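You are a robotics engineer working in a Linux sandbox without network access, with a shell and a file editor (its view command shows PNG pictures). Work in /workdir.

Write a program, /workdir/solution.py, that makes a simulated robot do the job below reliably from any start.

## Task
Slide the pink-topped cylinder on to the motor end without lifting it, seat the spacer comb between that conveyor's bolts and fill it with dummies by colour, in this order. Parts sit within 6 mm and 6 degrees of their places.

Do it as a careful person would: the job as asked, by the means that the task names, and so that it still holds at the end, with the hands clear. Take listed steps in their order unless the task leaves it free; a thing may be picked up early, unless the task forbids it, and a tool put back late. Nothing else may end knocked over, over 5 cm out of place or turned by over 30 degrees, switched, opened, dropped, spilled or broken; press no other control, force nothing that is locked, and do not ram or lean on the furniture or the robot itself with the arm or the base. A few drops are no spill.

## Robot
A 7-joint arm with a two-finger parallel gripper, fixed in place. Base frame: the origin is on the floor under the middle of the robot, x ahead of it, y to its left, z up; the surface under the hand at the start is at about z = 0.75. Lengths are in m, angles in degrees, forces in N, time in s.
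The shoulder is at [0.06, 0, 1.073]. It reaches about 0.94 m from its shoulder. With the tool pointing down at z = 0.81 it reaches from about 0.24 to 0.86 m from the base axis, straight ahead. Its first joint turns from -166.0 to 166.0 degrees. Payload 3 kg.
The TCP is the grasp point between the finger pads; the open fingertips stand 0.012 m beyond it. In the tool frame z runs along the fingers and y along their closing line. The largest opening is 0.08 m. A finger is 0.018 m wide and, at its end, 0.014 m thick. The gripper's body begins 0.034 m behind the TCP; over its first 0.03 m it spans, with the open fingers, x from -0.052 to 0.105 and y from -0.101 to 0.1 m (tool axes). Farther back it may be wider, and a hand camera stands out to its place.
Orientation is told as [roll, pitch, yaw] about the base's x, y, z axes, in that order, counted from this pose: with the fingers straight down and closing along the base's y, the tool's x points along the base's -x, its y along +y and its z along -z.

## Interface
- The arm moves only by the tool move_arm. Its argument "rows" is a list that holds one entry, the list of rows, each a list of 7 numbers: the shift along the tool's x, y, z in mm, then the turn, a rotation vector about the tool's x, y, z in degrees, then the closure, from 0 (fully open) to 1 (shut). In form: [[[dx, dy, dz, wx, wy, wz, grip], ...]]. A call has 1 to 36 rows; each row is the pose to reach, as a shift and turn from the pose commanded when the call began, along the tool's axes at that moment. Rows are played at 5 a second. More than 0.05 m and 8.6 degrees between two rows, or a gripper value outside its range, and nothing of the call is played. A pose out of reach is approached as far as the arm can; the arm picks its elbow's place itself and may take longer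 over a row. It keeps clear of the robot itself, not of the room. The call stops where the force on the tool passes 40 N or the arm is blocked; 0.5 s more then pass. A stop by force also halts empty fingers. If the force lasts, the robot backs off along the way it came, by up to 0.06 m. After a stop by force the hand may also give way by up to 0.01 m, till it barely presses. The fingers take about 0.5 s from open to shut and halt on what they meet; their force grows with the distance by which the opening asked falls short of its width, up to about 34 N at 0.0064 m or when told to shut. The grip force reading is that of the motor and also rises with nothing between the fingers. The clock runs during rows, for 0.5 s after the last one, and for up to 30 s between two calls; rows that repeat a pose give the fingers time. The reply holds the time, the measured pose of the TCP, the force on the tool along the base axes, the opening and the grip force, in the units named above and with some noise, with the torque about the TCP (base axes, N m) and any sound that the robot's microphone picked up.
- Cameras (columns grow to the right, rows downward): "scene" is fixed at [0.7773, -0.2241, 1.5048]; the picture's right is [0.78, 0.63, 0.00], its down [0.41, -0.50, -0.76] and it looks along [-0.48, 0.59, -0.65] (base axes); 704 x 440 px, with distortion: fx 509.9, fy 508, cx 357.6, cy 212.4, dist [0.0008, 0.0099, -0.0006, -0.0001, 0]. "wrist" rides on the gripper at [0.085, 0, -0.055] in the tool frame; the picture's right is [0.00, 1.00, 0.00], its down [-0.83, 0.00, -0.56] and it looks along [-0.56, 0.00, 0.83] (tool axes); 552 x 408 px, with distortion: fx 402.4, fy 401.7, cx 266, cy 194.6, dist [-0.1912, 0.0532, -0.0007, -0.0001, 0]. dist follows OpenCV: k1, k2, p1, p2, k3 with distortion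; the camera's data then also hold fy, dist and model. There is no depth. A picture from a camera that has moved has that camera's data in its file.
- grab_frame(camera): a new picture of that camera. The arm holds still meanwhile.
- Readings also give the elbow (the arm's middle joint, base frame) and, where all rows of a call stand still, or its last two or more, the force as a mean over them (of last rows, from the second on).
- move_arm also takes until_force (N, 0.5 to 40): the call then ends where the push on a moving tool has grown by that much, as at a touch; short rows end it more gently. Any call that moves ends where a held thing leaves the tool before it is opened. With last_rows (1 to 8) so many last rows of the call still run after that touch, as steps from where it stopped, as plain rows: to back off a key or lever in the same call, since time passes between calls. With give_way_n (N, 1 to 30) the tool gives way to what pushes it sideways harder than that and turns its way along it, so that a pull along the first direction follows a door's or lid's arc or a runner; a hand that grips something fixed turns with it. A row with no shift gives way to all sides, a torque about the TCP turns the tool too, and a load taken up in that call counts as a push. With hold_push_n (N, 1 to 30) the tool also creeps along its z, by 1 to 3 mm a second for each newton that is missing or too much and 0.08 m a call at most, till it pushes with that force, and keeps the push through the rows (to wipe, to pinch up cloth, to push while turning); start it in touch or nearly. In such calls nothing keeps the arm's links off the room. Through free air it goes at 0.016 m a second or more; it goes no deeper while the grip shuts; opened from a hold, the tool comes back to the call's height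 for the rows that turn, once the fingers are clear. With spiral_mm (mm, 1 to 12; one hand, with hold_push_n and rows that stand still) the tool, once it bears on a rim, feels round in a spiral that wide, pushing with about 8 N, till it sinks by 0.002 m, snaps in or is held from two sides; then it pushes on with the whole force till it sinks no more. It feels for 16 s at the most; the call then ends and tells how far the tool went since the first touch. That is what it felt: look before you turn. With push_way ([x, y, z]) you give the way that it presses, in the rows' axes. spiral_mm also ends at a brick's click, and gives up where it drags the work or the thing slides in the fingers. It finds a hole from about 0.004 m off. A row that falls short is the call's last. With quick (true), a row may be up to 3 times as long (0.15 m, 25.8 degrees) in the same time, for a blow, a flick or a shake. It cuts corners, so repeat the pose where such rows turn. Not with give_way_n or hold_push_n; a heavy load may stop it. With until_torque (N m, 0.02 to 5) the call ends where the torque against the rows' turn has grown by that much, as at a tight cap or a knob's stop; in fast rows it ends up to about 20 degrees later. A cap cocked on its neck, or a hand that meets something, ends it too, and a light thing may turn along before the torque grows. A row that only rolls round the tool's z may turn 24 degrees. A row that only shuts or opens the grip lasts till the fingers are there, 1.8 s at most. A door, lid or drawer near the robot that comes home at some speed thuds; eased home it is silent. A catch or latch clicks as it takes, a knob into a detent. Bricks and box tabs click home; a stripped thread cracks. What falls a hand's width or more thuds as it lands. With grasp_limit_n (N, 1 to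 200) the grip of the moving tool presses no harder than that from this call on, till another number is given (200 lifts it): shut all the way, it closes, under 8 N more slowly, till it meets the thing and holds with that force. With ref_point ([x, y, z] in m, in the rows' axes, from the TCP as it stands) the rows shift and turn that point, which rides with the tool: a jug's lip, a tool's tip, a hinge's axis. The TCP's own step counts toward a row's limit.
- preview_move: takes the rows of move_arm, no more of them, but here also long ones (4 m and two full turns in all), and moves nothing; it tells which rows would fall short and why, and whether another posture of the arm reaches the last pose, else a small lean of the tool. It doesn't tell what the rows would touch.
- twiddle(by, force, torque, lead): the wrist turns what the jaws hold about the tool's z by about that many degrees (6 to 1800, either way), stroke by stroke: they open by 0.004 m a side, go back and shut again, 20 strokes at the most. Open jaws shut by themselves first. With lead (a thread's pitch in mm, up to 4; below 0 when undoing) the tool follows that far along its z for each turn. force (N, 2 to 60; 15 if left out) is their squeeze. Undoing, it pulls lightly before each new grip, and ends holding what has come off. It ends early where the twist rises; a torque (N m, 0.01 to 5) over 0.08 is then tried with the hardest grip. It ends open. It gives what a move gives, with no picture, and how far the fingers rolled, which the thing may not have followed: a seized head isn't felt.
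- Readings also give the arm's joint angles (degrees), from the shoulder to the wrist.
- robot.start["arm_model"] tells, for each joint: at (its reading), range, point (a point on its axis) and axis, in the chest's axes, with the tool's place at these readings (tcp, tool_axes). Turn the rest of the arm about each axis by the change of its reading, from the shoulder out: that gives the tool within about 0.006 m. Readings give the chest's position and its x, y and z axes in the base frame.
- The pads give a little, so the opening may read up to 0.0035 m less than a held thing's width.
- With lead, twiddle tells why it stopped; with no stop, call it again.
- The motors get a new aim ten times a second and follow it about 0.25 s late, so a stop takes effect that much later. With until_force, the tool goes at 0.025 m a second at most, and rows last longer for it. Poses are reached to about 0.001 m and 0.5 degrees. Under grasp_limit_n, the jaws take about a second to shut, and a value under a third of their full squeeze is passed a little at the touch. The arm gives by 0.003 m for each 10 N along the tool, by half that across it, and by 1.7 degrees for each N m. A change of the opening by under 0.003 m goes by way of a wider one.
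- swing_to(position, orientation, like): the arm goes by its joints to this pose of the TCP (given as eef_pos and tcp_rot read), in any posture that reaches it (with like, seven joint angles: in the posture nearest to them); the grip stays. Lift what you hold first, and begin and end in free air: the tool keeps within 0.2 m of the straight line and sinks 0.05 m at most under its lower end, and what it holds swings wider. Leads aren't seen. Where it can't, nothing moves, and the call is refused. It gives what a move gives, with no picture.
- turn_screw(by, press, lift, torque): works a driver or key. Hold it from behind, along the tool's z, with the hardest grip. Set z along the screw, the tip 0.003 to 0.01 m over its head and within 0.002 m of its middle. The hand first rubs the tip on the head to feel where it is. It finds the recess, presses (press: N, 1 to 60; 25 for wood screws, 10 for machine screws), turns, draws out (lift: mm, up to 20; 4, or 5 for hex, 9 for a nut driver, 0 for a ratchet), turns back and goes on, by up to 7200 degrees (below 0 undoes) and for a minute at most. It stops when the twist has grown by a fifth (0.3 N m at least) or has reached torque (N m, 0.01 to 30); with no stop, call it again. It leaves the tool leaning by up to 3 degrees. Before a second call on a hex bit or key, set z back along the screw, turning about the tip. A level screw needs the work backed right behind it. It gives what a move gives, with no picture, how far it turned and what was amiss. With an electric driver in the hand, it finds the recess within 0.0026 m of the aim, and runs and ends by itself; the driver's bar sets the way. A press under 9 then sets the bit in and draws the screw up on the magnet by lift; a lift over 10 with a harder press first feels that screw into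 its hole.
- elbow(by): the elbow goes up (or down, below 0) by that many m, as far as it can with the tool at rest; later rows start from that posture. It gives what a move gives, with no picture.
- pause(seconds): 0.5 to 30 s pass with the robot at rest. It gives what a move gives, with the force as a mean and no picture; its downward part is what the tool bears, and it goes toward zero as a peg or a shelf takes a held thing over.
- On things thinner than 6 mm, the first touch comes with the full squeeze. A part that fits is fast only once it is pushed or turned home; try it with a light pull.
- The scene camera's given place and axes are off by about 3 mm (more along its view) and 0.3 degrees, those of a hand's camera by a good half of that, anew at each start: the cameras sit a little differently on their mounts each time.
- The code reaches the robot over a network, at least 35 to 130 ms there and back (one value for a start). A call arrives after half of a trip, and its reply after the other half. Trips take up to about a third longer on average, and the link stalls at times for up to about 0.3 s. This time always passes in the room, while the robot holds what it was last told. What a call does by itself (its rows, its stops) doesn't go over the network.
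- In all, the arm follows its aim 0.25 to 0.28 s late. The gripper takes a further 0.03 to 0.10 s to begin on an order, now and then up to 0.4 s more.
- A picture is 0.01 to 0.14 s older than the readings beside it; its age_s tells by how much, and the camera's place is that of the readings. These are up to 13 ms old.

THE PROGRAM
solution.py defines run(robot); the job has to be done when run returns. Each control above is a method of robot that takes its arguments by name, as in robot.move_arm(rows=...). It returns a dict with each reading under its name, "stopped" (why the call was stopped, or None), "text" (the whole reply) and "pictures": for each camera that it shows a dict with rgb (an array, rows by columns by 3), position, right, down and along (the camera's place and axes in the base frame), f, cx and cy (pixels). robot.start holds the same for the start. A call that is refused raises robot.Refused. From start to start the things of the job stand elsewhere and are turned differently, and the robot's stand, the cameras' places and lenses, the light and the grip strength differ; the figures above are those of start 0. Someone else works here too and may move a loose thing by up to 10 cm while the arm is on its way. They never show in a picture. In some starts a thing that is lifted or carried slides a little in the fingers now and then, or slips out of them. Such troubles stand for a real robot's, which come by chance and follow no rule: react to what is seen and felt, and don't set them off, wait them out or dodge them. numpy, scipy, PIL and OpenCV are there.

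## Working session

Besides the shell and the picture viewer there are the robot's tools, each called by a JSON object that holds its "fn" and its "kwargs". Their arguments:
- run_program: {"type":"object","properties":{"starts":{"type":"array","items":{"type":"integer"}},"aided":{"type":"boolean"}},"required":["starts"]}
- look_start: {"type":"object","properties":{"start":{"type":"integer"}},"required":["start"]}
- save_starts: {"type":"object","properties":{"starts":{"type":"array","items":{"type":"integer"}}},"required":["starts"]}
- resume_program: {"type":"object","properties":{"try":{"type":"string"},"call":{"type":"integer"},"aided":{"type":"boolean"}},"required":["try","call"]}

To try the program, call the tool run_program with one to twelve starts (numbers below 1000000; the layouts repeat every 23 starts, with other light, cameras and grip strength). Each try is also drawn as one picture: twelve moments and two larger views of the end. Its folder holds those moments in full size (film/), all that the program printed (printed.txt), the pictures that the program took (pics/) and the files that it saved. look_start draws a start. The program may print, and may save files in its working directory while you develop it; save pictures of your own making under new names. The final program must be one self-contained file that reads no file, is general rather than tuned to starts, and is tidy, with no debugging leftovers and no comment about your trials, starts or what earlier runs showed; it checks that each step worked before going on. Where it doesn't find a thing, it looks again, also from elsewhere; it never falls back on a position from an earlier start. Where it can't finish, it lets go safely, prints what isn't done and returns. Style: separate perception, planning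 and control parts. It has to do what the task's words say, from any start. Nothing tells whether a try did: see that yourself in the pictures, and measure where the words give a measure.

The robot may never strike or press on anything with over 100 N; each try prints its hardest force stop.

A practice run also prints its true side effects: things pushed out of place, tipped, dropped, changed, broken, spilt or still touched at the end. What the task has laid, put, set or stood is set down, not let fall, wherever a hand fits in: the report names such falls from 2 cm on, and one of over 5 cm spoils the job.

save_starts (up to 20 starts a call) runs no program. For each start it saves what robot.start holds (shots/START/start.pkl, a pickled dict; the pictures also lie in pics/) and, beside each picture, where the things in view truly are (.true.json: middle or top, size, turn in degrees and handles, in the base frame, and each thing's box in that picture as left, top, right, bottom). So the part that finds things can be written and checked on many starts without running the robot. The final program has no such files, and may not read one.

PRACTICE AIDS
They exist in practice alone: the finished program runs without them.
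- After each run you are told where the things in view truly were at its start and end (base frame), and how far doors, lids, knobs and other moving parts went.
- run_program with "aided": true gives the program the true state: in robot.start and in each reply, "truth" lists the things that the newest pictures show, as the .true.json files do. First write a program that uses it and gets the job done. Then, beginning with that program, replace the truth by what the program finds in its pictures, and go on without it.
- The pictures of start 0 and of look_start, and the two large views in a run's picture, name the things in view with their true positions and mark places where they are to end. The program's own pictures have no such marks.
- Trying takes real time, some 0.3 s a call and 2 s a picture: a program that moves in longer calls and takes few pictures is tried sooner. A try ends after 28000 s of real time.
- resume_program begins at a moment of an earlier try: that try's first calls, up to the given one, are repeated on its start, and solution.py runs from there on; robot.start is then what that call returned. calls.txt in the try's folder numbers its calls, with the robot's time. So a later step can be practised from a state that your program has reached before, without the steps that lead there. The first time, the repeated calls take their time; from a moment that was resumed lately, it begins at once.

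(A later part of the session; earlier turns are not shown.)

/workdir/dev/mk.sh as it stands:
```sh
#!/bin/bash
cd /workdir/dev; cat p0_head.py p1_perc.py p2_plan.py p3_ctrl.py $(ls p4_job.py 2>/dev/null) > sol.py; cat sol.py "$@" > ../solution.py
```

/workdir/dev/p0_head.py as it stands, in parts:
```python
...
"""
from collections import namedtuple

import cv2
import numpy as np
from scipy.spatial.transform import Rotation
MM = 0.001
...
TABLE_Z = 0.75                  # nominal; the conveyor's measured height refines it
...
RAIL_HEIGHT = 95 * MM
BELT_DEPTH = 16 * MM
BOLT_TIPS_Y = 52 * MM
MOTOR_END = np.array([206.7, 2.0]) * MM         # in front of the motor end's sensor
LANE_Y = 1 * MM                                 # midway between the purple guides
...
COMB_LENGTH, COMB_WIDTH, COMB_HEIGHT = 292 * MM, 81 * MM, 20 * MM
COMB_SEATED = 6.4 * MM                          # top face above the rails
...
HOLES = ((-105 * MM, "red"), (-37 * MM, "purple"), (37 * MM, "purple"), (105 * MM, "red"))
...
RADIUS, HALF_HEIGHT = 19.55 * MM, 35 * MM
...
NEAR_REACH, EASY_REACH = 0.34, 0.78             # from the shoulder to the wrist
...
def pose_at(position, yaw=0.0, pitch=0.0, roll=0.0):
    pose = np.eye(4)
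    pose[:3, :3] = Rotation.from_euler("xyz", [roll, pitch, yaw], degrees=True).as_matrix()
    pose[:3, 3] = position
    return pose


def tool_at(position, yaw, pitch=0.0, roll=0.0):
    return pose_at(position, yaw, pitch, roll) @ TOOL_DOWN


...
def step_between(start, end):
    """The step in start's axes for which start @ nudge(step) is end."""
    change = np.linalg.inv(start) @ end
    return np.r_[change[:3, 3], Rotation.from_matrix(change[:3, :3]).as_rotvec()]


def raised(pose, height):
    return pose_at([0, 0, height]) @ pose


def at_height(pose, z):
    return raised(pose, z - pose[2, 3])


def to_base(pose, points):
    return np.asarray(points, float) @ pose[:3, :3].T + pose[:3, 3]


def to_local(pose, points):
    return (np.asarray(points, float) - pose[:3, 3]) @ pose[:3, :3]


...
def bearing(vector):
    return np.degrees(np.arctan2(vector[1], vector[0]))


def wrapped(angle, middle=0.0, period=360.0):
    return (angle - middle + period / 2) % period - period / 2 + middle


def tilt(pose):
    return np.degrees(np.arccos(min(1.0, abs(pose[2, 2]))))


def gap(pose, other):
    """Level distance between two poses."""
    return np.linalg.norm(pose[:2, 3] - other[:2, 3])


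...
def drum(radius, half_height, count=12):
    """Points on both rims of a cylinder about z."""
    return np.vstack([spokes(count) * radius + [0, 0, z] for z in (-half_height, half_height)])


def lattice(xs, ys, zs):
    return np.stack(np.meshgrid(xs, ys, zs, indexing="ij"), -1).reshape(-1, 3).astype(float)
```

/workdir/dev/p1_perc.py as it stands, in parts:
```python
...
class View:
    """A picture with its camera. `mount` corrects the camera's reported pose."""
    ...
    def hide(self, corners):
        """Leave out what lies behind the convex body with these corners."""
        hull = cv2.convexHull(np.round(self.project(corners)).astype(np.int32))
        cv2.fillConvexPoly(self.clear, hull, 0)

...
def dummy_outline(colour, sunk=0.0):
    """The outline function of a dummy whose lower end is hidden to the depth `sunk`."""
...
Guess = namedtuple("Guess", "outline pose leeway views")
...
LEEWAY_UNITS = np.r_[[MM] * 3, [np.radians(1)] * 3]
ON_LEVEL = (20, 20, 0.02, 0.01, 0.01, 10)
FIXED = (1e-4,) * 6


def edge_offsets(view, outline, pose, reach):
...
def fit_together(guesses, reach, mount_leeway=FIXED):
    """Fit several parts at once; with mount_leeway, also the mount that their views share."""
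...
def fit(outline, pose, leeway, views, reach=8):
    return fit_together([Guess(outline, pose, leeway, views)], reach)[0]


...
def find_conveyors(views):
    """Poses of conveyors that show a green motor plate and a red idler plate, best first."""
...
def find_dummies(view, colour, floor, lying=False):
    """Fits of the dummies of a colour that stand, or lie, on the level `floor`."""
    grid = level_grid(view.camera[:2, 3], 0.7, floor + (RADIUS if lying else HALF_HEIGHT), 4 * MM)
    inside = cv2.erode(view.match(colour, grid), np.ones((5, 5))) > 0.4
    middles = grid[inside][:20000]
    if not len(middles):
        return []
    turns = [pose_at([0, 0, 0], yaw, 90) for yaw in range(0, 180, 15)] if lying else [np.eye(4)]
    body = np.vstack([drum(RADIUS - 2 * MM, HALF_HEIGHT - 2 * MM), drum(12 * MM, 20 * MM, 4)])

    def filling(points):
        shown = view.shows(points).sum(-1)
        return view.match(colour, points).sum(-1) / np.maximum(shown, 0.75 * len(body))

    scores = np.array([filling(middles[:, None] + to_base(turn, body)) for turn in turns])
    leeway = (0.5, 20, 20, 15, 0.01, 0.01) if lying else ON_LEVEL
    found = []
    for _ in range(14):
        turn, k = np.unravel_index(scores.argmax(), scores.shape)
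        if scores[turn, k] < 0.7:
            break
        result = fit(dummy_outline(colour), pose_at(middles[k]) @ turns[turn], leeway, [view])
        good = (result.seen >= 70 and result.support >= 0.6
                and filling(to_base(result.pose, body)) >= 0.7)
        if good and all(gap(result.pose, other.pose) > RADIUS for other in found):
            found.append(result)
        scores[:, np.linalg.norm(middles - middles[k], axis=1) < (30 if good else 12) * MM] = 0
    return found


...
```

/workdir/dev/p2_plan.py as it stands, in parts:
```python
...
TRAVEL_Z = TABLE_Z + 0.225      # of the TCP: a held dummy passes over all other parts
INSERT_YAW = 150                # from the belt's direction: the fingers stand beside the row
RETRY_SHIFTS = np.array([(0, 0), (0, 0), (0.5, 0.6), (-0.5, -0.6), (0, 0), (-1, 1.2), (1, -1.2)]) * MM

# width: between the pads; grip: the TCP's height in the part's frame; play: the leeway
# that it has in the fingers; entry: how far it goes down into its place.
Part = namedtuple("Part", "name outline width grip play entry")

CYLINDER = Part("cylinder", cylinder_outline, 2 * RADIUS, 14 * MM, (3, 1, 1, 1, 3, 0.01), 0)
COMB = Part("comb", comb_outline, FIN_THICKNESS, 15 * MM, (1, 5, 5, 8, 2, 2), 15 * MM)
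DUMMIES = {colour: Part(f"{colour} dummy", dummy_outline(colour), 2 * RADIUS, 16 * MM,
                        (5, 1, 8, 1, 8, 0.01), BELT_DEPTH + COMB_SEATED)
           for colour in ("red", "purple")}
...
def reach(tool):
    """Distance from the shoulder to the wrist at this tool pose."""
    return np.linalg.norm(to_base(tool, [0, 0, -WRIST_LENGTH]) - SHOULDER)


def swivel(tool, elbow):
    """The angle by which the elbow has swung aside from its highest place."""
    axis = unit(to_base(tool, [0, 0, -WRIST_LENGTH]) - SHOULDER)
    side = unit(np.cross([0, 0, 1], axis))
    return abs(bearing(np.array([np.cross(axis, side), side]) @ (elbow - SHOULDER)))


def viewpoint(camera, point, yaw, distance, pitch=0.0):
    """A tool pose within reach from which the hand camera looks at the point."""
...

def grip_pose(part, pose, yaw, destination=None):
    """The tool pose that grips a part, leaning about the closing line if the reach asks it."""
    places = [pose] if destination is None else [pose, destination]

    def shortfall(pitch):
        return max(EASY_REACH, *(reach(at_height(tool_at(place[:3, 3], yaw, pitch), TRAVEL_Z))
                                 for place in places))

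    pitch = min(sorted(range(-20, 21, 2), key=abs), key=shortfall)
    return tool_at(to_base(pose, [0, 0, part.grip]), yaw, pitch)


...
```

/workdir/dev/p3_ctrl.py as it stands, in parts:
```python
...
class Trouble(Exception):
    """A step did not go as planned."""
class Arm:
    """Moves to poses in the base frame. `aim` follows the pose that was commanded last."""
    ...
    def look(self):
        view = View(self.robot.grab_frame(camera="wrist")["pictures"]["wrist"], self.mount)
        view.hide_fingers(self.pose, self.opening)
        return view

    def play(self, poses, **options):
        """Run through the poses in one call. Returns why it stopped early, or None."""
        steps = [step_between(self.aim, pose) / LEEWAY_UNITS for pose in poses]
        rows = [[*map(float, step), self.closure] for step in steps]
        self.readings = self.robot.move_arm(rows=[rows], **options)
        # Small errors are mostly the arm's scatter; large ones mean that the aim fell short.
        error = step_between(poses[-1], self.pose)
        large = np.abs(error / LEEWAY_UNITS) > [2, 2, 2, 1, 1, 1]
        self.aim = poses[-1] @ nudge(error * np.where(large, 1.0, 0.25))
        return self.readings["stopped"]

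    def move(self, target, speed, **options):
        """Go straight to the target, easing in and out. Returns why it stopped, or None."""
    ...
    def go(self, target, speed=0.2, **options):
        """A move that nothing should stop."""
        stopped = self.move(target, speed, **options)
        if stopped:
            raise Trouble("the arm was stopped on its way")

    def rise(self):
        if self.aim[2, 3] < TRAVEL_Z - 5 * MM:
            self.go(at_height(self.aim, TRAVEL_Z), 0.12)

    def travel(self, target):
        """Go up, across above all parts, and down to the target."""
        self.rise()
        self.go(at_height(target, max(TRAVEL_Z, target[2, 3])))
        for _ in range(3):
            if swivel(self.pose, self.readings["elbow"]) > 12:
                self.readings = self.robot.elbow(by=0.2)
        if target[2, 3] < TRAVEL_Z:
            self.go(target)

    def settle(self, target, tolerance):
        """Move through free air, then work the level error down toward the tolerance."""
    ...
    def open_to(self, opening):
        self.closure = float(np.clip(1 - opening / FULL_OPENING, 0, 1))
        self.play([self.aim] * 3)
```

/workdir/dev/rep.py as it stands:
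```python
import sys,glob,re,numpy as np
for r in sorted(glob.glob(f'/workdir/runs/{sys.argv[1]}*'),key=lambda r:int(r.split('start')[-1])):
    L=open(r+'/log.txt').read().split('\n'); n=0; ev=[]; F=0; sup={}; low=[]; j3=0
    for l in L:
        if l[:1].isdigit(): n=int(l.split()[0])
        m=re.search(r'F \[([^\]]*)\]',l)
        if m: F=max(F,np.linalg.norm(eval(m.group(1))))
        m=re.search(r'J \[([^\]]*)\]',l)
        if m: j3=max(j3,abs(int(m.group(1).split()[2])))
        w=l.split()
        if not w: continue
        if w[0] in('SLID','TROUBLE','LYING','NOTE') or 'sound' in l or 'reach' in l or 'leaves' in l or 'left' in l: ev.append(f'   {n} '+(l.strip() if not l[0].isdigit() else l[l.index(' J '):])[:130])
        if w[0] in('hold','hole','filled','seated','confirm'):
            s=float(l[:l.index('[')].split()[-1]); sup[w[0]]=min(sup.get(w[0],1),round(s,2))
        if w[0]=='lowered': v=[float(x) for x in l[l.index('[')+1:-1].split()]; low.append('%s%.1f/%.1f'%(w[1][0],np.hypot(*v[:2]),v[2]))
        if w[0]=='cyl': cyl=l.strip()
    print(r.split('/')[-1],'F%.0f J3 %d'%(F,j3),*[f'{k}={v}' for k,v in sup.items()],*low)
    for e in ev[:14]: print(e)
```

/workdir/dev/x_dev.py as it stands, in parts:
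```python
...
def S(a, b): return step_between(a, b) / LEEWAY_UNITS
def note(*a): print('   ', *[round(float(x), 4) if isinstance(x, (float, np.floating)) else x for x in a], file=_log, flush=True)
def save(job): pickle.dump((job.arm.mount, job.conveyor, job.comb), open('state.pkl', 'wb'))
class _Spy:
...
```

View /tmp/a.png

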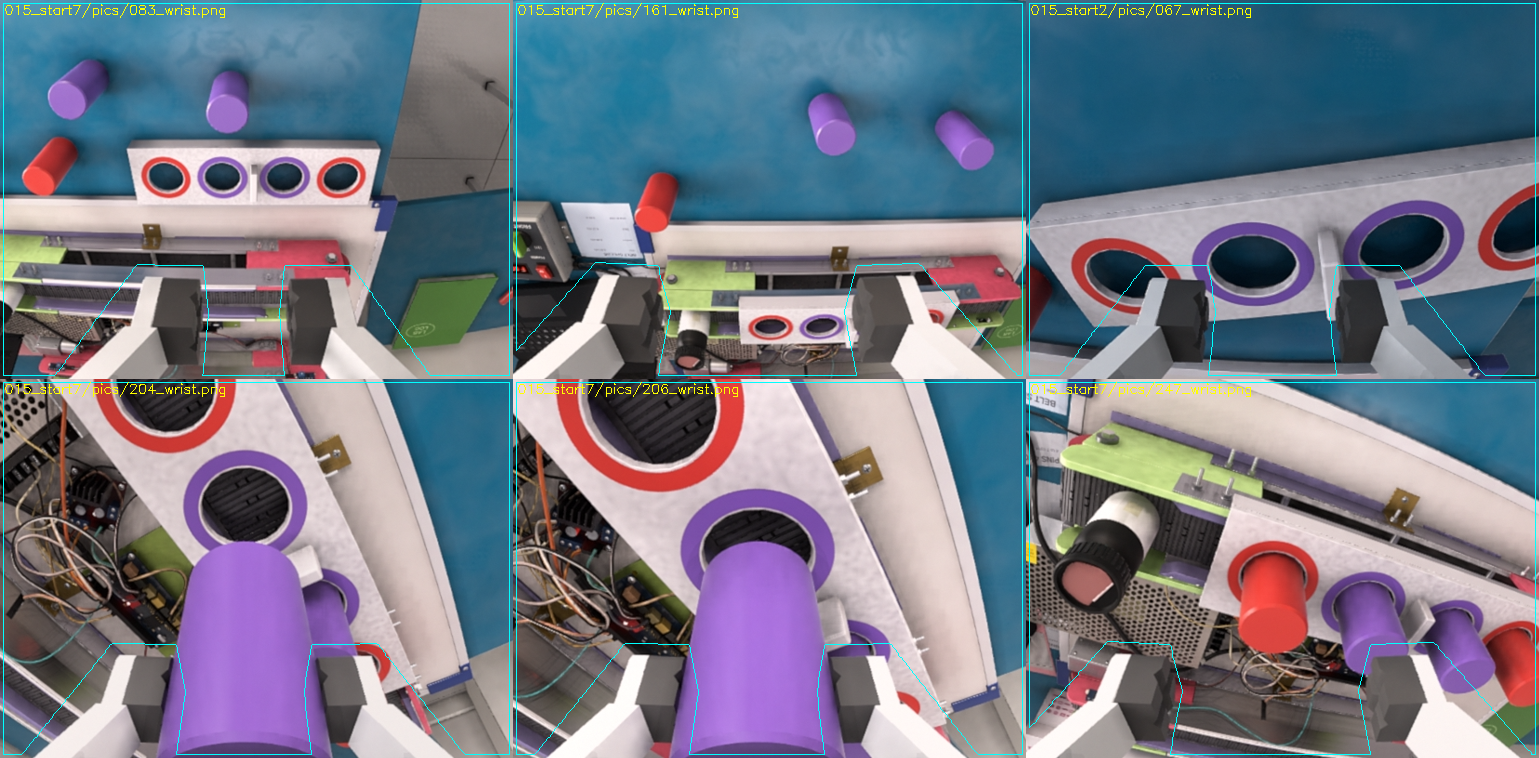

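```bash
cd /workdir/dev; cat > holds.py <<'E'
import sys,glob,re,numpy as np
for r in sorted(glob.glob(f'/workdir/runs/{sys.argv[1]}*')):
    first=False; out=[]
    for l in open(r+'/log.txt'):
        if l[0].isdigit(): n=l.split()[0]; continue
        w=l.split()
        if w[0]=='confirm': first=True; kind=w[1]
        if w[0]=='hold':
            v=np.array(l[l.index('[')+1:l.index(']')].split(),float)
            if np.abs(v).max()>(2 if first else .9) or float(w[3])<.75: out.append(f'{n}{kind[:3]}{"*" if first else ""} {w[3][:4]} {v[[0,1,2,5]]}')
            first=False
    print(r.split('/')[-1],*out,sep=' | ')
E
python3 holds.py 015
```

```text
015_start1
015_start15 | 63com 1.0 [ 0.95  0.83  0.04 -0.05] | 90red 1.0 [-0.23  1.53  0.11 -0.  ] | 115pur 1.0 [-0.57  1.72  0.05 -0.  ] | 141pur 0.81 [-0.91  0.39  0.    0.  ]
015_start2 | 106red 1.0 [-0.09  1.15  0.06 -0.  ] | 176pur 0.81 [-1.03  0.99 -0.03  0.  ]
015_start3 | 121pur 0.98 [-0.95  0.38 -0.02  0.  ]
015_start4 | 125pur 0.98 [ 0.09  1.21  0.16 -0.  ] | 127pur 0.86 [ 1.25  0.12  0.05 -0.  ]
015_start5 | 116pur 0.96 [ 0.54  1.37  0.02 -0.  ]
015_start6 | 117pur 1.0 [ 0.23 -1.05  0.01  0.  ] | 141pur 0.84 [ 0.43 -0.96  0.    0.  ]
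015_start7 | 205red 1.0 [ 1.22 -0.52 -0.07 -0.  ]
```

```bash
cd /workdir/dev && cp ../solution.py v1_015.py && python3 - <<'E'
s=open('p2_plan.py').read()
a=s.index('def grip_pose(')
s=s[:a]+'''def grip_pose(part, pose, destination):
    """The tool pose that grips a part, leaning about the closing line if the reach asks it."""
    def grip(pitch):
        return tool_at([0, 0, part.grip], 90, pitch)

    def longest_reach(pitch):
        return max(EASY_REACH, *(reach(at_height(place @ grip(pitch), TRAVEL_Z))
                                 for place in (pose, destination)))

    return pose @ grip(min(sorted(range(-20, 21, 2), key=abs), key=longest_reach))


def elbow_room(tool, others, conveyor):
    """How far the open hand keeps from the other dummies and from the conveyor."""
    fingers = to_base(tool, lattice([-10, 10], [-60, -45, -30, 30, 45, 60], [0]) * MM)
    body = to_base(tool, np.vstack([lattice([-52, 35], [-101, 101], [-34]),
                                    lattice([105], [-30, 30], [-34])]) * MM)
    return min([-to_local(conveyor, body)[:, 1].max() - BOLT_TIPS_Y]
               + [np.hypot(*(fingers - other[:3, 3]).T[:2]).min() - RADIUS for other in others])


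def turned_for_grip(part, dummy, others, conveyor):
    """The dummy's pose, turned about its axis to where the hand grips it best."""
    def merit(pose):
        tool = grip_pose(part, pose, pose)
        room = min(elbow_room(tool, others, conveyor), 30 * MM)
        strain = max(0.0, reach(at_height(tool, TRAVEL_Z)) - EASY_REACH)
        detour = abs(wrapped(bearing(pose[:2, 0]) - bearing(conveyor[:2, 0]) - INSERT_TURN))
        return (room - strain) / MM - tilt(tool) - 0.02 * detour

    return max((pose_at(dummy[:3, 3], bearing(dummy[:2, 3]) + turn)
                for turn in range(-170, 81, 10)), key=merit)


def slide_places(conveyor, cylinder):
    """Poses of the cylinder on its way: into the middle of the lane, then along it."""
    x, _, z = to_local(conveyor, cylinder[:3, 3])
    first = x + np.clip(MOTOR_END[0] - x, -25 * MM, 25 * MM)
    legs = int(np.ceil(abs(MOTOR_END[0] - first) / 0.14))
    stops = [[along, LANE_Y, z] for along in np.linspace(first, MOTOR_END[0], legs, False)]
    return [conveyor @ pose_at(stop) for stop in stops + [[*MOTOR_END, z]]]


def dummy_place(comb, x):
    """The pose of a dummy that stands on the belt in the seated comb's hole at x."""
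    return comb @ pose_at([x, 0, HALF_HEIGHT - BELT_DEPTH - COMB_SEATED], INSERT_TURN)


'''
s=s.replace("INSERT_YAW = 150                # from the belt's direction: the fingers stand beside the row","INSERT_TURN = 60                # of the closing line from the belt: fingers beside the row")
s=s.replace('''# width: between the pads; grip: the TCP's height in the part's frame; play: the leeway
# that it has in the fingers; entry: how far it goes down into its place.''','''# The fingers close along a part's x. width: between the pads; grip: the TCP's height in the
# part's frame; play: the leeway that it has in the fingers; entry: how deep its place is.''')
s=s.replace('(3, 1, 1, 1, 3, 0.01)','(1, 3, 1, 3, 1, 0.01)').replace('(5, 1, 8, 1, 8, 0.01)','(1, 5, 8, 8, 1, 0.01)').replace('elbow_room','clearance')
open('p2_plan.py','w').write(s)

s=open('p3_ctrl.py').read()
s=s.replace('''        for _ in range(3):
            if swivel(self.pose, self.readings["elbow"]) > 12:
                self.readings = self.robot.elbow(by=0.2)
''','''        self.lift_elbow()
''')
s=s.replace('''    def travel(self''','''    def lift_elbow(self):
        """Turns of the tool swing the elbow aside, and in the end a joint into its stop."""
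        gain = np.inf
        while gain > 2 * MM and swivel(self.pose, self.readings["elbow"]) > 15:
            height = self.readings["elbow"][2]
            self.readings = self.robot.elbow(by=0.2)
            gain = self.readings["elbow"][2] - height

    def travel(self''')
s=s.replace('raise Trouble("the arm was stopped on its way")','raise Trouble(stopped)')
open('p3_ctrl.py','w').write(s)
E
cat > p4_job.py <<'E'
# ======================================================================================
# Control: looking round the bench
# ======================================================================================

class Bench:
    """Takes the hand camera to where the parts can be seen."""

    def __init__(self, arm):
        self.arm = arm
        self.conveyor = None

    @property
    def heading(self):
        return bearing(self.conveyor[:2, 0])

    @property
    def table(self):
        return self.conveyor[2, 3] - RAIL_HEIGHT

    @property
    def seat(self):
        return raised(self.conveyor, COMB_SEATED)

    def look_at(self, point, yaw, distance, pitch=0.0):
        self.arm.travel(viewpoint(self.arm.camera, point, yaw, distance, pitch))
        return self.arm.look()

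    def look_along(self, x, y=-0.01, turn=0, distance=0.27):
        """Look at a place in the conveyor's frame, from across the belt or turned from there."""
        point = to_base(self.conveyor, [x, y, -0.02])
        return self.look_at(point, self.heading + 90 + turn, distance)

    def table_views(self, x):
        """Pictures of the table before the conveyor, the first of them level with x."""
        for along, y, turn in ((x, -0.22, 0), (0.0, -0.05, 20), (0.25, -0.22, 40),
                               (-0.2, -0.22, 40), (0.1, -0.35, 70), (0.4, -0.2, 0)):
            yield self.look_along(along, y, turn, 0.38)

    def find_conveyor(self):
        comb = find_comb(self.arm.scene(), TABLE_Z + COMB_HEIGHT)
        ahead = bearing((self.arm.pose if comb is None else comb)[:2, 3]) - 15
        views = []
        for turn in (0, -25, 25, -50, 50, -75):
            self.arm.travel(pose_at([0, 0, 0], ahead + turn) @ tool_at([0.42, 0, 1.17], 0))
            views.append(self.arm.look())
            for pose in find_conveyors(views):
                if to_local(pose, [0, 0, 0])[1] < 0:
                    return pose
        raise Trouble("the conveyor is not to be seen")

    def find_comb(self):
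        for view in self.table_views(-0.12):
            for z in (self.table + COMB_HEIGHT, self.seat[2, 3]):
                pose = find_comb(view, z)
                if pose is not None:
                    note('comb', S(self.conveyor, pose))  #DEV
                    if tilt(pose) < 2:
                        pose = pose_at(pose[:3, 3], bearing(pose[:2, 0]))
                    backward = pose[:2, 0] @ self.conveyor[:2, 0] < 0
                    return pose @ pose_at([0, 0, 0], 180 * backward)
        raise Trouble("the comb is not to be seen")

    def find_cylinder(self, x):
        for along, turn in ((x, 0), (0.0, 0), (-x, 0), (x, 50), (0.0, 50), (-x, 50)):
            pose = find_cylinder(self.look_along(along, turn=turn), self.conveyor)
            if pose is not None:
                note('cyl', to_local(self.conveyor, pose[:3, 3]) / MM)  #DEV
                return pose
        raise Trouble("the cylinder is not to be seen on the belt")

    def loose_dummies(self, view):
        return [(colour, pose) for colour in DUMMIES for pose in find_dummies(view, colour, self.table)
                if to_local(self.conveyor, pose[:3, 3])[1] < -BOLT_TIPS_Y - RADIUS]

    def find_dummy(self, colour):
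        """The pose of a loose dummy of this colour, and the poses of its neighbours."""
        for overview in self.table_views(0.12):
            for place in [pose for name, pose in self.loose_dummies(overview) if name == colour]:
                view = self.look_at(place[:3, 3], self.heading + 90 + INSERT_TURN, 0.3)
                found = sorted(self.loose_dummies(view), key=lambda item: gap(item[1], place))
                note('dummies', [(k, to_local(self.conveyor, p[:3, 3])[:2]) for k, p in found])  #DEV
                for name, pose in found:
                    if name == colour:
                        return pose, [other for _, other in found if other is not pose]
        raise Trouble(f"no {colour} dummy is to be seen")

    def survey(self):
        """Measure the conveyor, and with it how the hand camera sits on its mount."""
        self.conveyor = self.find_conveyor()
        views = [self.look_along(0.17, turn=turn) for turn in (50, 0)]
        comb = self.find_comb()
        around = [self.look_at(comb[:3, 3], bearing(comb[:2, 3]) + turn, 0.3, pitch)
                  for turn, pitch in ((-50, 20), (20, -8), (80, 25), (130, 0))]
        views += around + [self.look_along(-0.18, turn=turn) for turn in (55, -40, 0)]
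        leeway = (10, 10, 5, 0.01, 0.01, 3)
        fits = fit_together([Guess(conveyor_outline, self.conveyor, leeway, views),
                             Guess(comb_outline, comb, leeway, around)], 8, MOUNT_LEEWAY)
        note('survey', fits[0].support, fits[1].support, S(np.eye(4), views[0].mount), fits[0].pose[:3, 3])  #DEV
        if fits[0].support < 0.7 or fits[1].support < 0.85:
            raise Trouble("the pictures do not agree with each other")
        self.conveyor, self.arm.mount = fits[0].pose, views[0].mount


# ======================================================================================
# Control: handling a part
# ======================================================================================

class Hand:
    """Takes a part, keeps track of how it sits in the fingers, and sets it down."""

    def __init__(self, arm):
        self.arm = arm
        self.part = None
        self.held = None        # its pose in the tool frame
        self.origin = None      # where it was taken from

    def tool_for(self, pose, height=0.0):
        """The tool pose that has the part at this height above the pose."""
        return raised(pose, height) @ np.linalg.inv(self.held)

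    def holding(self):
        return self.part is not None and abs(self.arm.opening - self.part.width) < 4 * MM

    def confirm(self, part, pose):
        """Measure anew a part that should still be where it was seen."""
        result = fit(part.outline, pose, ON_LEVEL[:5] + part.play[5:], [self.arm.look()], 12)
        note('confirm', part.name, result.seen, result.support, S(pose, result.pose))  #DEV
        if result.seen < 20 or result.support < 0.65:
            raise Trouble(f"the {part.name} is no longer where it was seen")
        return result.pose

    def grasp(self, part, pose, tool):
        arm = self.arm
        self.held = np.linalg.inv(tool) @ pose
        arm.open_to(part.width + 30 * MM)
        arm.travel(raised(tool, 55 * MM))
        pose = self.confirm(part, pose)
        arm.go(self.tool_for(pose), 0.04, until_force=6)
        arm.settle(self.tool_for(pose), 1 * MM)
        self.origin = self.confirm(part, pose)
        if gap(self.origin, pose) > 3 * MM:
            raise Trouble(f"the {part.name} is not between the fingers")
        arm.open_to(0)
        self.part, self.held = part, np.linalg.inv(arm.pose) @ self.origin
        self.check_hold()

    def check_hold(self):
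        """Measure how the part sits in the fingers. Returns the picture."""
        part, view, pose = self.part, self.arm.look(), self.arm.pose @ self.held
        result = fit(part.outline, pose, (2, 2, 0.3, 0.01, 0.01, part.play[5]), [view], 8)
        note('hold', self.arm.opening, result.seen, result.support, S(pose, result.pose))  #DEV
        if result.support < 0.7 or abs(step_between(pose, result.pose)[1]) > 1.5 * MM:
            slid = fit(part.outline, pose, part.play, [view], 24)
            note('SLID', result.support, slid.seen, slid.support, S(pose, slid.pose))  #DEV
            if slid.support >= result.support:
                result = slid
        if not self.holding() or result.support < 0.5:
            raise Trouble(f"the {part.name} has slipped")
        self.held = np.linalg.inv(self.arm.pose) @ result.pose
        return view

    def carry_over(self, pose, height):
        """Take the part to this height above the pose. Returns a picture from there."""
        self.arm.rise()
        self.check_hold()
        self.arm.travel(self.tool_for(pose, height))
        return self.check_hold()

    def lower_into(self, pose):
        """Lower the part into its place; if it lands on the rim, lift it and aim again."""
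        arm, entry = self.arm, self.part.entry
        for shift in RETRY_SHIFTS:
            aim = pose @ pose_at([*shift, 0])
            arm.go(self.tool_for(aim, entry + 15 * MM), 0.06)
            self.check_hold()
            arm.settle(self.tool_for(aim, entry + 3 * MM), 0.5 * MM)
            touched = arm.move(self.tool_for(aim, -8 * MM), 0.01, until_force=5)
            note('lowered', self.part.name, S(pose, arm.pose @ self.held))  #DEV
            if not self.holding():
                raise Trouble(f"the {self.part.name} has slipped")
            if touched and (arm.pose @ self.held - pose)[2, 3] < 4 * MM:
                return
        raise Trouble(f"the {self.part.name} does not go into its place")

    def release(self):
        self.arm.open_to(self.part.width + 16 * MM)
        self.part = None
        self.arm.rise()

    def let_go(self):
        """Set down what is held where it was picked up, and take the hand clear."""
        if self.holding() and self.part is not CYLINDER:
            self.arm.travel(self.tool_for(self.origin, 30 * MM))
            self.arm.move(self.tool_for(self.origin, -20 * MM), 0.015, until_force=5)
        if self.part is not None:
            self.release()
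        self.arm.rise()


# ======================================================================================
# Control: the job
# ======================================================================================

Step = namedtuple("Step", "name action check")


class Job:
    def __init__(self, robot):
        self.arm = Arm(robot)
        self.bench = Bench(self.arm)
        self.hand = Hand(self.arm)
        self.comb = None

    def steps(self):
        return [Step("find the conveyor", self.bench.survey, None),
                Step("slide the cylinder to the motor end", self.slide_cylinder, self.cylinder_is_home),
                Step("seat the comb", self.seat_comb, self.comb_is_seated),
                *(Step(f"put a {colour} dummy into hole {number}", partial(self.fill_hole, x, colour),
                       partial(self.hole_is_filled, x, colour))
                  for number, (x, colour) in enumerate(HOLES, 1))]

    def slide_cylinder(self):
        arm, hand = self.arm, self.hand
        cylinder = self.bench.find_cylinder(-0.18)
        places = slide_places(self.bench.conveyor, cylinder)
        tool = grip_pose(CYLINDER, cylinder, places[-1])
        hand.grasp(CYLINDER, cylinder, tool)
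        for place in places:
            target = pose_at((place - tool @ hand.held)[:3, 3]) @ tool
            # A light push straight down keeps the cylinder on the belt all the way.
            arm.go(at_height(target, arm.aim[2, 3]), 0.04, until_force=15,
                   hold_push_n=3, push_way=(-tool[2, :3]).tolist())
            hand.check_hold()
        hand.release()

    def cylinder_is_home(self):
        place = to_local(self.bench.conveyor, self.bench.find_cylinder(0.18)[:3, 3])
        return np.linalg.norm(place[:2] - MOTOR_END) < 3.5 * MM

    def seat_comb(self):
        comb, seat = self.bench.find_comb(), self.bench.seat
        self.hand.grasp(COMB, comb, grip_pose(COMB, comb, seat))
        self.hand.carry_over(seat, 50 * MM)
        self.hand.lower_into(seat)
        self.hand.release()

    def comb_is_seated(self):
        seat = self.bench.seat
        result = fit(comb_outline, seat, (5, 5, 5, 3, 3, 3),
                     [self.bench.look_along(0, 0, turn) for turn in (0, 40)])
        note('seated', result.support, S(seat, result.pose))  #DEV
        self.comb = at_height(pose_at(result.pose[:3, 3], bearing(result.pose[:2, 0])), seat[2, 3])
        error = np.abs(step_between(seat, result.pose) / LEEWAY_UNITS)
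        return result.support > 0.4 and (error < [4.5, 2, 2, 2, 1, 1]).all()

    def fill_hole(self, x, colour):
        part, hand = DUMMIES[colour], self.hand
        dummy = turned_for_grip(part, *self.bench.find_dummy(colour), self.bench.conveyor)
        hand.grasp(part, dummy, grip_pose(part, dummy, dummy))
        view = hand.carry_over(dummy_place(self.comb, x), 80 * MM)
        view.hide(to_base(self.arm.pose @ hand.held, drum(RADIUS + 2 * MM, HALF_HEIGHT + 2 * MM)))
        result = fit(comb_outline, self.comb, (2, 2, 0.02, 0.01, 0.01, 0.2), [view], 12)
        note('hole', result.seen, result.support, S(dummy_place(self.comb, x), dummy_place(result.pose, x)))  #DEV
        if result.seen < 40 or result.support < 0.6:
            raise Trouble("the hole is not where it was seen")
        self.comb = result.pose
        hand.lower_into(dummy_place(self.comb, x))
        hand.release()

    def hole_is_filled(self, x, colour):
        place = dummy_place(self.comb, x)
        outline = dummy_outline(colour, sunk=DUMMIES[colour].entry + 20 * MM)
        result = fit(outline, place, (5, 5, 5, 0.01, 0.01, 0.01), [self.bench.look_along(x, 0, 20)])
        note('filled', result.seen, result.support, S(place, result.pose))  #DEV
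        return result.support > 0.6 and np.linalg.norm((result.pose - place)[:3, 3]) < 5 * MM

    def attempt(self, step):
        """Do a step until its check passes."""
        for _ in range(6):
            try:
                step.action()
                done = True
            except Trouble as trouble:
                print(f"While trying to {step.name}: {trouble}.")
                note('TROUBLE', trouble)  #DEV
                self.hand.let_go()
                done = False
            if step.check() if step.check else done:
                return
        raise Trouble(f"it was not possible to {step.name}")


def run(robot):
    job = Job(robot)
    steps = job.steps()
    undone = list(steps)
    try:
        for step in steps:
            job.attempt(step)
            undone.remove(step)
            save(job)  #DEV
        undone = [step for step in reversed(steps) if step.check and not step.check()]
    except (Trouble, robot.Refused) as trouble:
        print(f"Giving up: {trouble}.")
        with suppress(Trouble, robot.Refused):
            job.hand.let_go()
    print(f"Not done: {'; '.join(step.name for step in undone)}." if undone else "The job is done.")
E
python3 - <<'E'
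s=open('p0_head.py').read()
s=s.replace('from collections import namedtuple\n','from collections import namedtuple\nfrom contextlib import suppress\nfrom functools import partial\n')
open('p0_head.py','w').write(s)
s=open('p1_perc.py').read()
s=s.replace('FIXED = (1e-4,) * 6\n','FIXED = (1e-4,) * 6\nMOUNT_LEEWAY = (2, 2, 2, 0.3, 0.3, 0.3)\n')
s=s.replace('"""Fits of the dummies','"""Poses of the dummies').replace('result.support >= 0.6\n','result.support >= 0.7\n').replace('gap(result.pose, other.pose)','gap(result.pose, other)').replace('found.append(result)','found.append(result.pose)')
open('p1_perc.py','w').write(s)
s=open('p3_ctrl.py').read()
s=s.replace('''    def play(self''','''    def scene(self):
        return View(self.robot.grab_frame(camera="scene")["pictures"]["scene"])

    def play(self''')
open('p3_ctrl.py','w').write(s)
s=open('x_dev.py').read()
s=s.replace('job.conveyor','job.bench.conveyor')
open('x_dev.py','w').write(s)
s=open('rep.py').read()
s=s.replace("'reach' in l or 'leaves' in l or 'left' in l","('reach' in l and ' elbo ' not in l)")
open('rep.py','w').write(s)
E
./mk.sh x_dev.py; python3 -c "import sol"
```

```text
(no output)
```

{"fn": "run_program", "kwargs": {"starts": [8,10,13,16,18,22]}}

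```text
start 8: the program ran to its end; ended at 332 s after 221 calls; force stops 0; side effects: none; picture: runs/016_start8/film.png
truly, at the start (base frame, m): pink-topped cylinder middle [0.325, 0.664, 0.864], turned -45.0 degrees; spacer comb middle [0.224, 0.458, 0.771], turned 115.0 degrees; red dummy middle [0.469, 0.307, 0.785], turned 53.0 degrees; purple dummy middle [0.395, 0.266, 0.785], turned 134.0 degrees; purple dummy middle [0.566, 0.11, 0.785], turned 112.0 degrees; red dummy middle [0.358, 0.318, 0.785], turned 17.0 degrees; front belt selector middle [0.72, 0.123, 0.802], turned to 0.0 degrees (shut -45.0, open 45.0); rear belt selector middle [0.766, 0.077, 0.802], turned to 0.0 degrees (shut -45.0, open 45.0)
truly, at the end (base frame, m): pink-topped cylinder middle [0.621, 0.365, 0.864], turned -45.0 degrees; spacer comb middle [0.474, 0.511, 0.852], turned 135.0 degrees; red dummy middle [0.549, 0.437, 0.864], turned 106.0 degrees; purple dummy middle [0.5, 0.485, 0.864], turned 133.0 degrees; purple dummy middle [0.448, 0.538, 0.864], turned 116.0 degrees; red dummy middle [0.4, 0.586, 0.864], turned 11.0 degrees; pink-spot cap middle [0.621, 0.365, 0.896], turned -45.0 degrees; front drive wheel middle [0.641, 0.336, 0.801], turned to 0.0 degrees (shut 0.0, open 360.0); sensor lead middle [0.644, 0.323, 0.759]; control lead middle [0.719, 0.383, 0.788]; speed table note middle [0.665, 0.211, 0.751], its own corners [[0.592, 0.209, 0.75], [0.663, 0.139, 0.75], [0.737, 0.213, 0.75], [0.666, 0.283, 0.75]], 100% lying open; pin note middle [0.723, 0.284, 0.75], its own corners [[0.677, 0.296, 0.75], [0.752, 0.246, 0.75], [0.769, 0.272, 0.75], [0.694, 0.322, 0.75]], 100% lying open; power switch middle [0.756, 0.177, 0.796],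 turned to 11.0 degrees (shut -11.0, open 11.0); front belt selector middle [0.72, 0.123, 0.802], turned to 0.0 degrees (shut -45.0, open 45.0); wiring list middle [0.822, 0.39, 0.75], turned -42.0 degrees; rear drive wheel middle [0.811, 0.523, 0.801], turned to 0.0 degrees (shut 0.0, open 360.0)
truly, parts that move: front belt selector turns from -45 (shut) to 45 (open) degrees: 0 at the start, 0 to 0 on the way, 0 at the end; rear belt selector turns from -45 (shut) to 45 (open) degrees: 0 at the start, 0 to 0 on the way, 0 at the end; front drive wheel turns from 0 (shut) to 360 (open) degrees: 0 at the start, 0 to 0 on the way, 0 at the end; power switch turns from -11 (shut) to 11 (open) degrees: 11 at the start, 11 to 11 on the way, 11 at the end; rear drive wheel turns from 0 (shut) to 360 (open) degrees: 0 at the start, 0 to 0 on the way, 0 at the end; front idler wheel turns from 0 (shut) to 360 (open) degrees: 0 at the start, 0 to 0 on the way, 0 at the end; rear idler wheel turns from 0 (shut) to 360 (open) degrees: 0 at the start, 0 to 0 on the way, 0 at the end; speed dial turns from 0 (shut) to 180 (open) degrees: 90 at the start, 90 to 90 on the way, 90 at the end
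While trying to put a red dummy into hole 1: the red dummy is no longer where it was seen.
The job is done.

start 10: the program ran to its end; ended at 343 s after 221 calls; force stops 0; side effects: none; picture: runs/016_start10/film.png
truly, at the start (base frame, m): pink-topped cylinder middle [0.467, 0.522, 0.864], turned -45.0 degrees; spacer comb middle [0.354, 0.313, 0.771], turned -35.0 degrees; red dummy middle [0.511, 0.167, 0.785], turned -68.0 degrees; purple dummy middle [0.634, 0.023, 0.785], turned 17.0 degrees; purple dummy middle [0.734, -0.021, 0.785], turned -103.0 degrees; red dummy middle [0.577, 0.201, 0.785], turned 61.0 degrees; pink-spot cap middle [0.467, 0.522, 0.896], turned -45.0 degrees; front idler wheel middle [0.447, 0.53, 0.801], turned to 0.0 degrees (shut 0.0, open 360.0)
truly, at the end (base frame, m): pink-topped cylinder middle [0.764, 0.223, 0.864], turned -45.0 degrees; spacer comb middle [0.617, 0.368, 0.852], turned -45.0 degrees; red dummy middle [0.691, 0.294, 0.864], turned -71.0 degrees; purple dummy middle [0.644, 0.342, 0.864], turned 20.0 degrees; purple dummy middle [0.591, 0.395, 0.864], turned -87.0 degrees; red dummy middle [0.543, 0.443, 0.864], turned 116.0 degrees; pink-spot cap middle [0.764, 0.223, 0.896], turned -45.0 degrees; front drive wheel middle [0.782, 0.194, 0.801], turned to 0.0 degrees (shut 0.0, open 360.0); sensor lead middle [0.786, 0.181, 0.759]; control lead middle [0.86, 0.242, 0.788]; speed table note middle [0.806, 0.069, 0.751], its own corners [[0.734, 0.068, 0.75], [0.804, -0.003, 0.75], [0.879, 0.071, 0.75], [0.808, 0.142, 0.75]], 100% lying open; pin note middle [0.864, 0.142, 0.75], its own corners [[0.818, 0.154, 0.75], [0.893, 0.104, 0.75], [0.91, 0.13, 0.75], [0.836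, 0.18, 0.75]], 100% lying open; power switch middle [0.898, 0.035, 0.796], turned to 11.0 degrees (shut -11.0, open 11.0); front belt selector middle [0.861, -0.018, 0.802], turned to 0.0 degrees (shut -45.0, open 45.0); wiring list middle [0.963, 0.249, 0.75], turned -42.0 degrees; rear drive wheel middle [0.952, 0.381, 0.801], turned to 0.0 degrees (shut 0.0, open 360.0)
truly, parts that move: front idler wheel turns from 0 (shut) to 360 (open) degrees: 0 at the start, 0 to 0 on the way, 0 at the end; front drive wheel turns from 0 (shut) to 360 (open) degrees: 0 at the start, 0 to 0 on the way, 0 at the end; power switch turns from -11 (shut) to 11 (open) degrees: 11 at the start, 11 to 11 on the way, 11 at the end; front belt selector turns from -45 (shut) to 45 (open) degrees: 0 at the start, 0 to 0 on the way, 0 at the end; rear belt selector turns from -45 (shut) to 45 (open) degrees: 0 at the start, 0 to 0 on the way, 0 at the end; rear drive wheel turns from 0 (shut) to 360 (open) degrees: 0 at the start, 0 to 0 on the way, 0 at the end; rear idler wheel turns from 0 (shut) to 360 (open) degrees: 0 at the start, 0 to 0 on the way, 0 at the end; speed dial turns from 0 (shut) to 180 (open) degrees: 90 at the start, 90 to 90 on the way, 90 at the end
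While trying to seat the comb: the comb is no longer where it was seen.
The job is done.

start 13: the program ran to its end; ended at 333 s after 215 calls; force stops 0; side effects: none; picture: runs/016_start13/film.png
truly, at the start (base frame, m): pink-topped cylinder middle [0.502, 0.558, 0.864], turned -45.0 degrees; spacer comb middle [0.408, 0.373, 0.771], turned -41.0 degrees; red dummy middle [0.57, 0.158, 0.785], turned -38.0 degrees; purple dummy middle [0.776, 0.025, 0.785], turned -61.0 degrees; purple dummy middle [0.63, 0.204, 0.785], turned 62.0 degrees; red dummy middle [0.659, 0.126, 0.785], turned -116.0 degrees; pink-spot cap middle [0.502, 0.558, 0.896], turned -45.0 degrees; front idler wheel middle [0.482, 0.565, 0.801], turned to 0.0 degrees (shut 0.0, open 360.0)
truly, at the end (base frame, m): pink-topped cylinder middle [0.8, 0.259, 0.864], turned -45.0 degrees; spacer comb middle [0.652, 0.403, 0.852], turned -45.0 degrees; red dummy middle [0.577, 0.478, 0.864], turned 42.0 degrees; purple dummy middle [0.677, 0.378, 0.864], turned -61.0 degrees; purple dummy middle [0.625, 0.43, 0.864], turned 109.0 degrees; red dummy middle [0.727, 0.33, 0.864], turned -102.0 degrees; pink-spot cap middle [0.8, 0.259, 0.896], turned -45.0 degrees; front drive wheel middle [0.818, 0.229, 0.801], turned to 0.0 degrees (shut 0.0, open 360.0); sensor lead middle [0.821, 0.217, 0.759]; control lead middle [0.895, 0.277, 0.788]; speed table note middle [0.841, 0.105, 0.751], its own corners [[0.769, 0.103, 0.75], [0.84, 0.032, 0.75], [0.914, 0.106, 0.75], [0.843, 0.177, 0.75]], 100% lying open; pin note middle [0.9, 0.178, 0.75], its own corners [[0.854, 0.19, 0.75], [0.929, 0.14, 0.75], [0.946, 0.165, 0.75], [0.871, 0.216, 0.75]], 100% lying open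; power switch middle [0.933, 0.07, 0.796], turned to 11.0 degrees (shut -11.0, open 11.0); front belt selector middle [0.897, 0.017, 0.802], turned to 0.0 degrees (shut -45.0, open 45.0); wiring list middle [0.999, 0.284, 0.75], turned -42.0 degrees; rear drive wheel middle [0.988, 0.417, 0.801], turned to 0.0 degrees (shut 0.0, open 360.0)
truly, parts that move: front idler wheel turns from 0 (shut) to 360 (open) degrees: 0 at the start, 0 to 0 on the way, 0 at the end; front drive wheel turns from 0 (shut) to 360 (open) degrees: 0 at the start, 0 to 0 on the way, 0 at the end; power switch turns from -11 (shut) to 11 (open) degrees: 11 at the start, 11 to 11 on the way, 11 at the end; front belt selector turns from -45 (shut) to 45 (open) degrees: 0 at the start, 0 to 0 on the way, 0 at the end; rear belt selector turns from -45 (shut) to 45 (open) degrees: 0 at the start, 0 to 0 on the way, 0 at the end; rear drive wheel turns from 0 (shut) to 360 (open) degrees: 0 at the start, 0 to 0 on the way, 0 at the end; rear idler wheel turns from 0 (shut) to 360 (open) degrees: 0 at the start, 0 to 0 on the way, 0 at the end; speed dial turns from 0 (shut) to 180 (open) degrees: 90 at the start, 90 to 90 on the way, 90 at the end
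While trying to put a purple dummy into hole 3: the purple dummy is no longer where it was seen.
The job is done.

start 16: the program ran to its end; ended at 382 s after 232 calls; force stops 0; side effects: dummy1 on the floor; picture: runs/016_start16/film.png
truly, at the start (base frame, m): pink-topped cylinder middle [0.432, 0.699, 0.864], turned -45.0 degrees; spacer comb middle [0.375, 0.547, 0.771], turned -45.0 degrees; red dummy middle [0.4, 0.386, 0.785], turned -131.0 degrees; purple dummy middle [0.586, 0.14, 0.785], turned 143.0 degrees; purple dummy middle [0.577, 0.343, 0.785], turned 153.0 degrees; red dummy middle [0.535, 0.212, 0.785], turned -173.0 degrees
truly, at the end (base frame, m): pink-topped cylinder middle [0.729, 0.401, 0.864], turned -45.0 degrees; spacer comb middle [0.582, 0.544, 0.852], turned -45.0 degrees; red dummy middle [0.508, 0.619, 0.864], turned -130.0 degrees; purple dummy middle [0.305, -0.614, 0.02], turned 3.0 degrees; purple dummy middle [0.577, 0.343, 0.785], turned 153.0 degrees; red dummy middle [0.53, 0.305, 0.785], turned -170.0 degrees; front idler wheel middle [0.411, 0.707, 0.801], turned to 0.0 degrees (shut 0.0, open 360.0); control lead middle [0.825, 0.418, 0.788]; rear idler wheel middle [0.583, 0.892, 0.801], turned to 0.0 degrees (shut 0.0, open 360.0); speed table note middle [0.771, 0.246, 0.751], its own corners [[0.698, 0.244, 0.75], [0.769, 0.174, 0.75], [0.843, 0.248, 0.75], [0.773, 0.319, 0.75]], 100% lying open
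truly, parts that move: front drive wheel turns from 0 (shut) to 360 (open) degrees: 0 at the start, 0 to 0 on the way, 0 at the end; power switch turns from -11 (shut) to 11 (open) degrees: 11 at the start, 11 to 11 on the way, 11 at the end; front belt selector turns from -45 (shut) to 45 (open) degrees: 0 at the start, 0 to 0 on the way, 0 at the end; rear belt selector turns from -45 (shut) to 45 (open) degrees: 0 at the start, 0 to 0 on the way, 0 at the end; rear drive wheel turns from 0 (shut) to 360 (open) degrees: 0 at the start, 0 to 0 on the way, 0 at the end; front idler wheel turns from 0 (shut) to 360 (open) degrees: 0 at the start, 0 to 0 on the way, 0 at the end; rear idler wheel turns from 0 (shut) to 360 (open) degrees: 0 at the start, 0 to 0 on the way, 0 at the end; speed dial turns from 0 (shut) to 180 (open) degrees: 90 at the start, 90 to 90 on the way, 90 at the end
While trying to put a red dummy into hole 1: the red dummy is no longer where it was seen.
While trying to put a red dummy into hole 1: stopped in row 8: the held thing left the tool; the commanded pose is now the measured one.
While trying to put a purple dummy into hole 2: stopped in row 10: the held thing left the tool; the commanded pose is now the measured one.
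While trying to put a purple dummy into hole 2: the purple dummy is no longer where it was seen.
While trying to put a purple dummy into hole 2: the purple dummy is no longer where it was seen.
While trying to put a purple dummy into hole 2: the purple dummy is no longer where it was seen.
While trying to put a purple dummy into hole 2: the purple dummy is no longer where it was seen.
While trying to put a purple dummy into hole 2: the purple dummy is no longer where it was seen.
Giving up: it was not possible to put a purple dummy into hole 2.
Not done: put a purple dummy into hole 2; put a purple dummy into hole 3; put a red dummy into hole 4.

start 18: the program ran to its end; ended at 328 s after 206 calls; force stops 0; side effects: none; picture: runs/016_start18/film.png
truly, at the start (base frame, m): pink-topped cylinder middle [0.502, 0.628, 0.864], turned -45.0 degrees; spacer comb middle [0.413, 0.38, 0.771], turned -50.0 degrees; red dummy middle [0.571, 0.116, 0.785], turned 52.0 degrees; purple dummy middle [0.735, 0.112, 0.785], turned 167.0 degrees; purple dummy middle [0.653, 0.238, 0.785], turned 165.0 degrees; red dummy middle [0.541, 0.23, 0.785], turned 174.0 degrees
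truly, at the end (base frame, m): pink-topped cylinder middle [0.799, 0.329, 0.864], turned -45.0 degrees; spacer comb middle [0.652, 0.474, 0.852], turned -45.0 degrees; red dummy middle [0.578, 0.55, 0.864], turned 56.0 degrees; purple dummy middle [0.625, 0.501, 0.864], turned 163.0 degrees; purple dummy middle [0.678, 0.448, 0.864], turned -150.0 degrees; red dummy middle [0.726, 0.4, 0.864], turned -179.0 degrees; pink-spot cap middle [0.799, 0.329, 0.896], turned -45.0 degrees; front drive wheel middle [0.818, 0.301, 0.801], turned to 0.0 degrees (shut 0.0, open 360.0); sensor lead middle [0.821, 0.288, 0.759]; control lead middle [0.895, 0.348, 0.788]; speed table note middle [0.841, 0.176, 0.751], its own corners [[0.769, 0.174, 0.75], [0.84, 0.103, 0.75], [0.914, 0.177, 0.75], [0.843, 0.248, 0.75]], 100% lying open; pin note middle [0.9, 0.249, 0.75], its own corners [[0.854, 0.261, 0.75], [0.928, 0.211, 0.75], [0.946, 0.237, 0.75], [0.871, 0.287, 0.75]], 100% lying open; power switch middle [0.933, 0.141, 0.796], turned to 11.0 degrees (shut -11.0, open 11.0); front belt selector middle [0.897, 0.088, 0.802], turned to 0.0 degrees (shut -45.0, open 45.0); wiring list middle [0.999, 0.355, 0.75], turned -42.0 degrees; rear drive wheel middle [0.988, 0.488, 0.801], turned to 0.0 degrees (shut 0.0, open 360.0)
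truly, parts that move: front drive wheel turns from 0 (shut) to 360 (open) degrees: 0 at the start, 0 to 0 on the way, 0 at the end; power switch turns from -11 (shut) to 11 (open) degrees: 11 at the start, 11 to 11 on the way, 11 at the end; front belt selector turns from -45 (shut) to 45 (open) degrees: 0 at the start, 0 to 0 on the way, 0 at the end; rear belt selector turns from -45 (shut) to 45 (open) degrees: 0 at the start, 0 to 0 on the way, 0 at the end; rear drive wheel turns from 0 (shut) to 360 (open) degrees: 0 at the start, 0 to 0 on the way, 0 at the end; front idler wheel turns from 0 (shut) to 360 (open) degrees: 0 at the start, 0 to 0 on the way, 0 at the end; rear idler wheel turns from 0 (shut) to 360 (open) degrees: 0 at the start, 0 to 0 on the way, 0 at the end; speed dial turns from 0 (shut) to 180 (open) degrees: 90 at the start, 90 to 90 on the way, 90 at the end
While trying to put a red dummy into hole 1: the red dummy is no longer where it was seen.
The job is done.

start 22: the program ran to its end; ended at 335 s after 213 calls; force stops 0; side effects: none; picture: runs/016_start22/film.png
truly, at the start (base frame, m): pink-topped cylinder middle [0.502, 0.628, 0.864], turned -45.0 degrees; spacer comb middle [0.399, 0.397, 0.771], turned -29.0 degrees; red dummy middle [0.631, 0.271, 0.785], turned 148.0 degrees; purple dummy middle [0.685, 0.121, 0.785], turned 134.0 degrees; purple dummy middle [0.58, 0.163, 0.785], turned 176.0 degrees; red dummy middle [0.719, 0.185, 0.785], turned 43.0 degrees; pink-spot cap middle [0.502, 0.628, 0.896], turned -45.0 degrees; front idler wheel middle [0.482, 0.636, 0.801], turned to 0.0 degrees (shut 0.0, open 360.0)
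truly, at the end (base frame, m): pink-topped cylinder middle [0.799, 0.329, 0.864], turned -45.0 degrees; spacer comb middle [0.651, 0.475, 0.852], turned -45.0 degrees; red dummy middle [0.577, 0.551, 0.864], turned 173.0 degrees; purple dummy middle [0.625, 0.501, 0.864], turned 149.0 degrees; purple dummy middle [0.677, 0.45, 0.864], turned 175.0 degrees; red dummy middle [0.726, 0.401, 0.864], turned 94.0 degrees; pink-spot cap middle [0.799, 0.329, 0.896], turned -45.0 degrees; front drive wheel middle [0.818, 0.301, 0.801], turned to 0.0 degrees (shut 0.0, open 360.0); sensor lead middle [0.821, 0.288, 0.759]; control lead middle [0.895, 0.348, 0.788]; speed table note middle [0.841, 0.176, 0.751], its own corners [[0.769, 0.174, 0.75], [0.84, 0.103, 0.75], [0.914, 0.177, 0.75], [0.843, 0.248, 0.75]], 100% lying open; pin note middle [0.9, 0.249, 0.75], its own corners [[0.854, 0.261, 0.75], [0.928, 0.211, 0.75], [0.946, 0.237, 0.75], [0.871, 0.287, 0.75]], 100% lying open; power switch middle [0.933, 0.141, 0.796], turned to 11.0 degrees (shut -11.0, open 11.0); front belt selector middle [0.897, 0.088, 0.802], turned to 0.0 degrees (shut -45.0, open 45.0); wiring list middle [0.999, 0.355, 0.75], turned -42.0 degrees; rear drive wheel middle [0.988, 0.488, 0.801], turned to 0.0 degrees (shut 0.0, open 360.0)
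truly, parts that move: front idler wheel turns from 0 (shut) to 360 (open) degrees: 0 at the start, 0 to 0 on the way, 0 at the end; front drive wheel turns from 0 (shut) to 360 (open) degrees: 0 at the start, 0 to 0 on the way, 0 at the end; power switch turns from -11 (shut) to 11 (open) degrees: 11 at the start, 11 to 11 on the way, 11 at the end; front belt selector turns from -45 (shut) to 45 (open) degrees: 0 at the start, 0 to 0 on the way, 0 at the end; rear belt selector turns from -45 (shut) to 45 (open) degrees: 0 at the start, 0 to 0 on the way, 0 at the end; rear drive wheel turns from 0 (shut) to 360 (open) degrees: 0 at the start, 0 to 0 on the way, 0 at the end; rear idler wheel turns from 0 (shut) to 360 (open) degrees: 0 at the start, 0 to 0 on the way, 0 at the end
While trying to put a red dummy into hole 1: the red dummy is no longer where it was seen.
The job is done.
```

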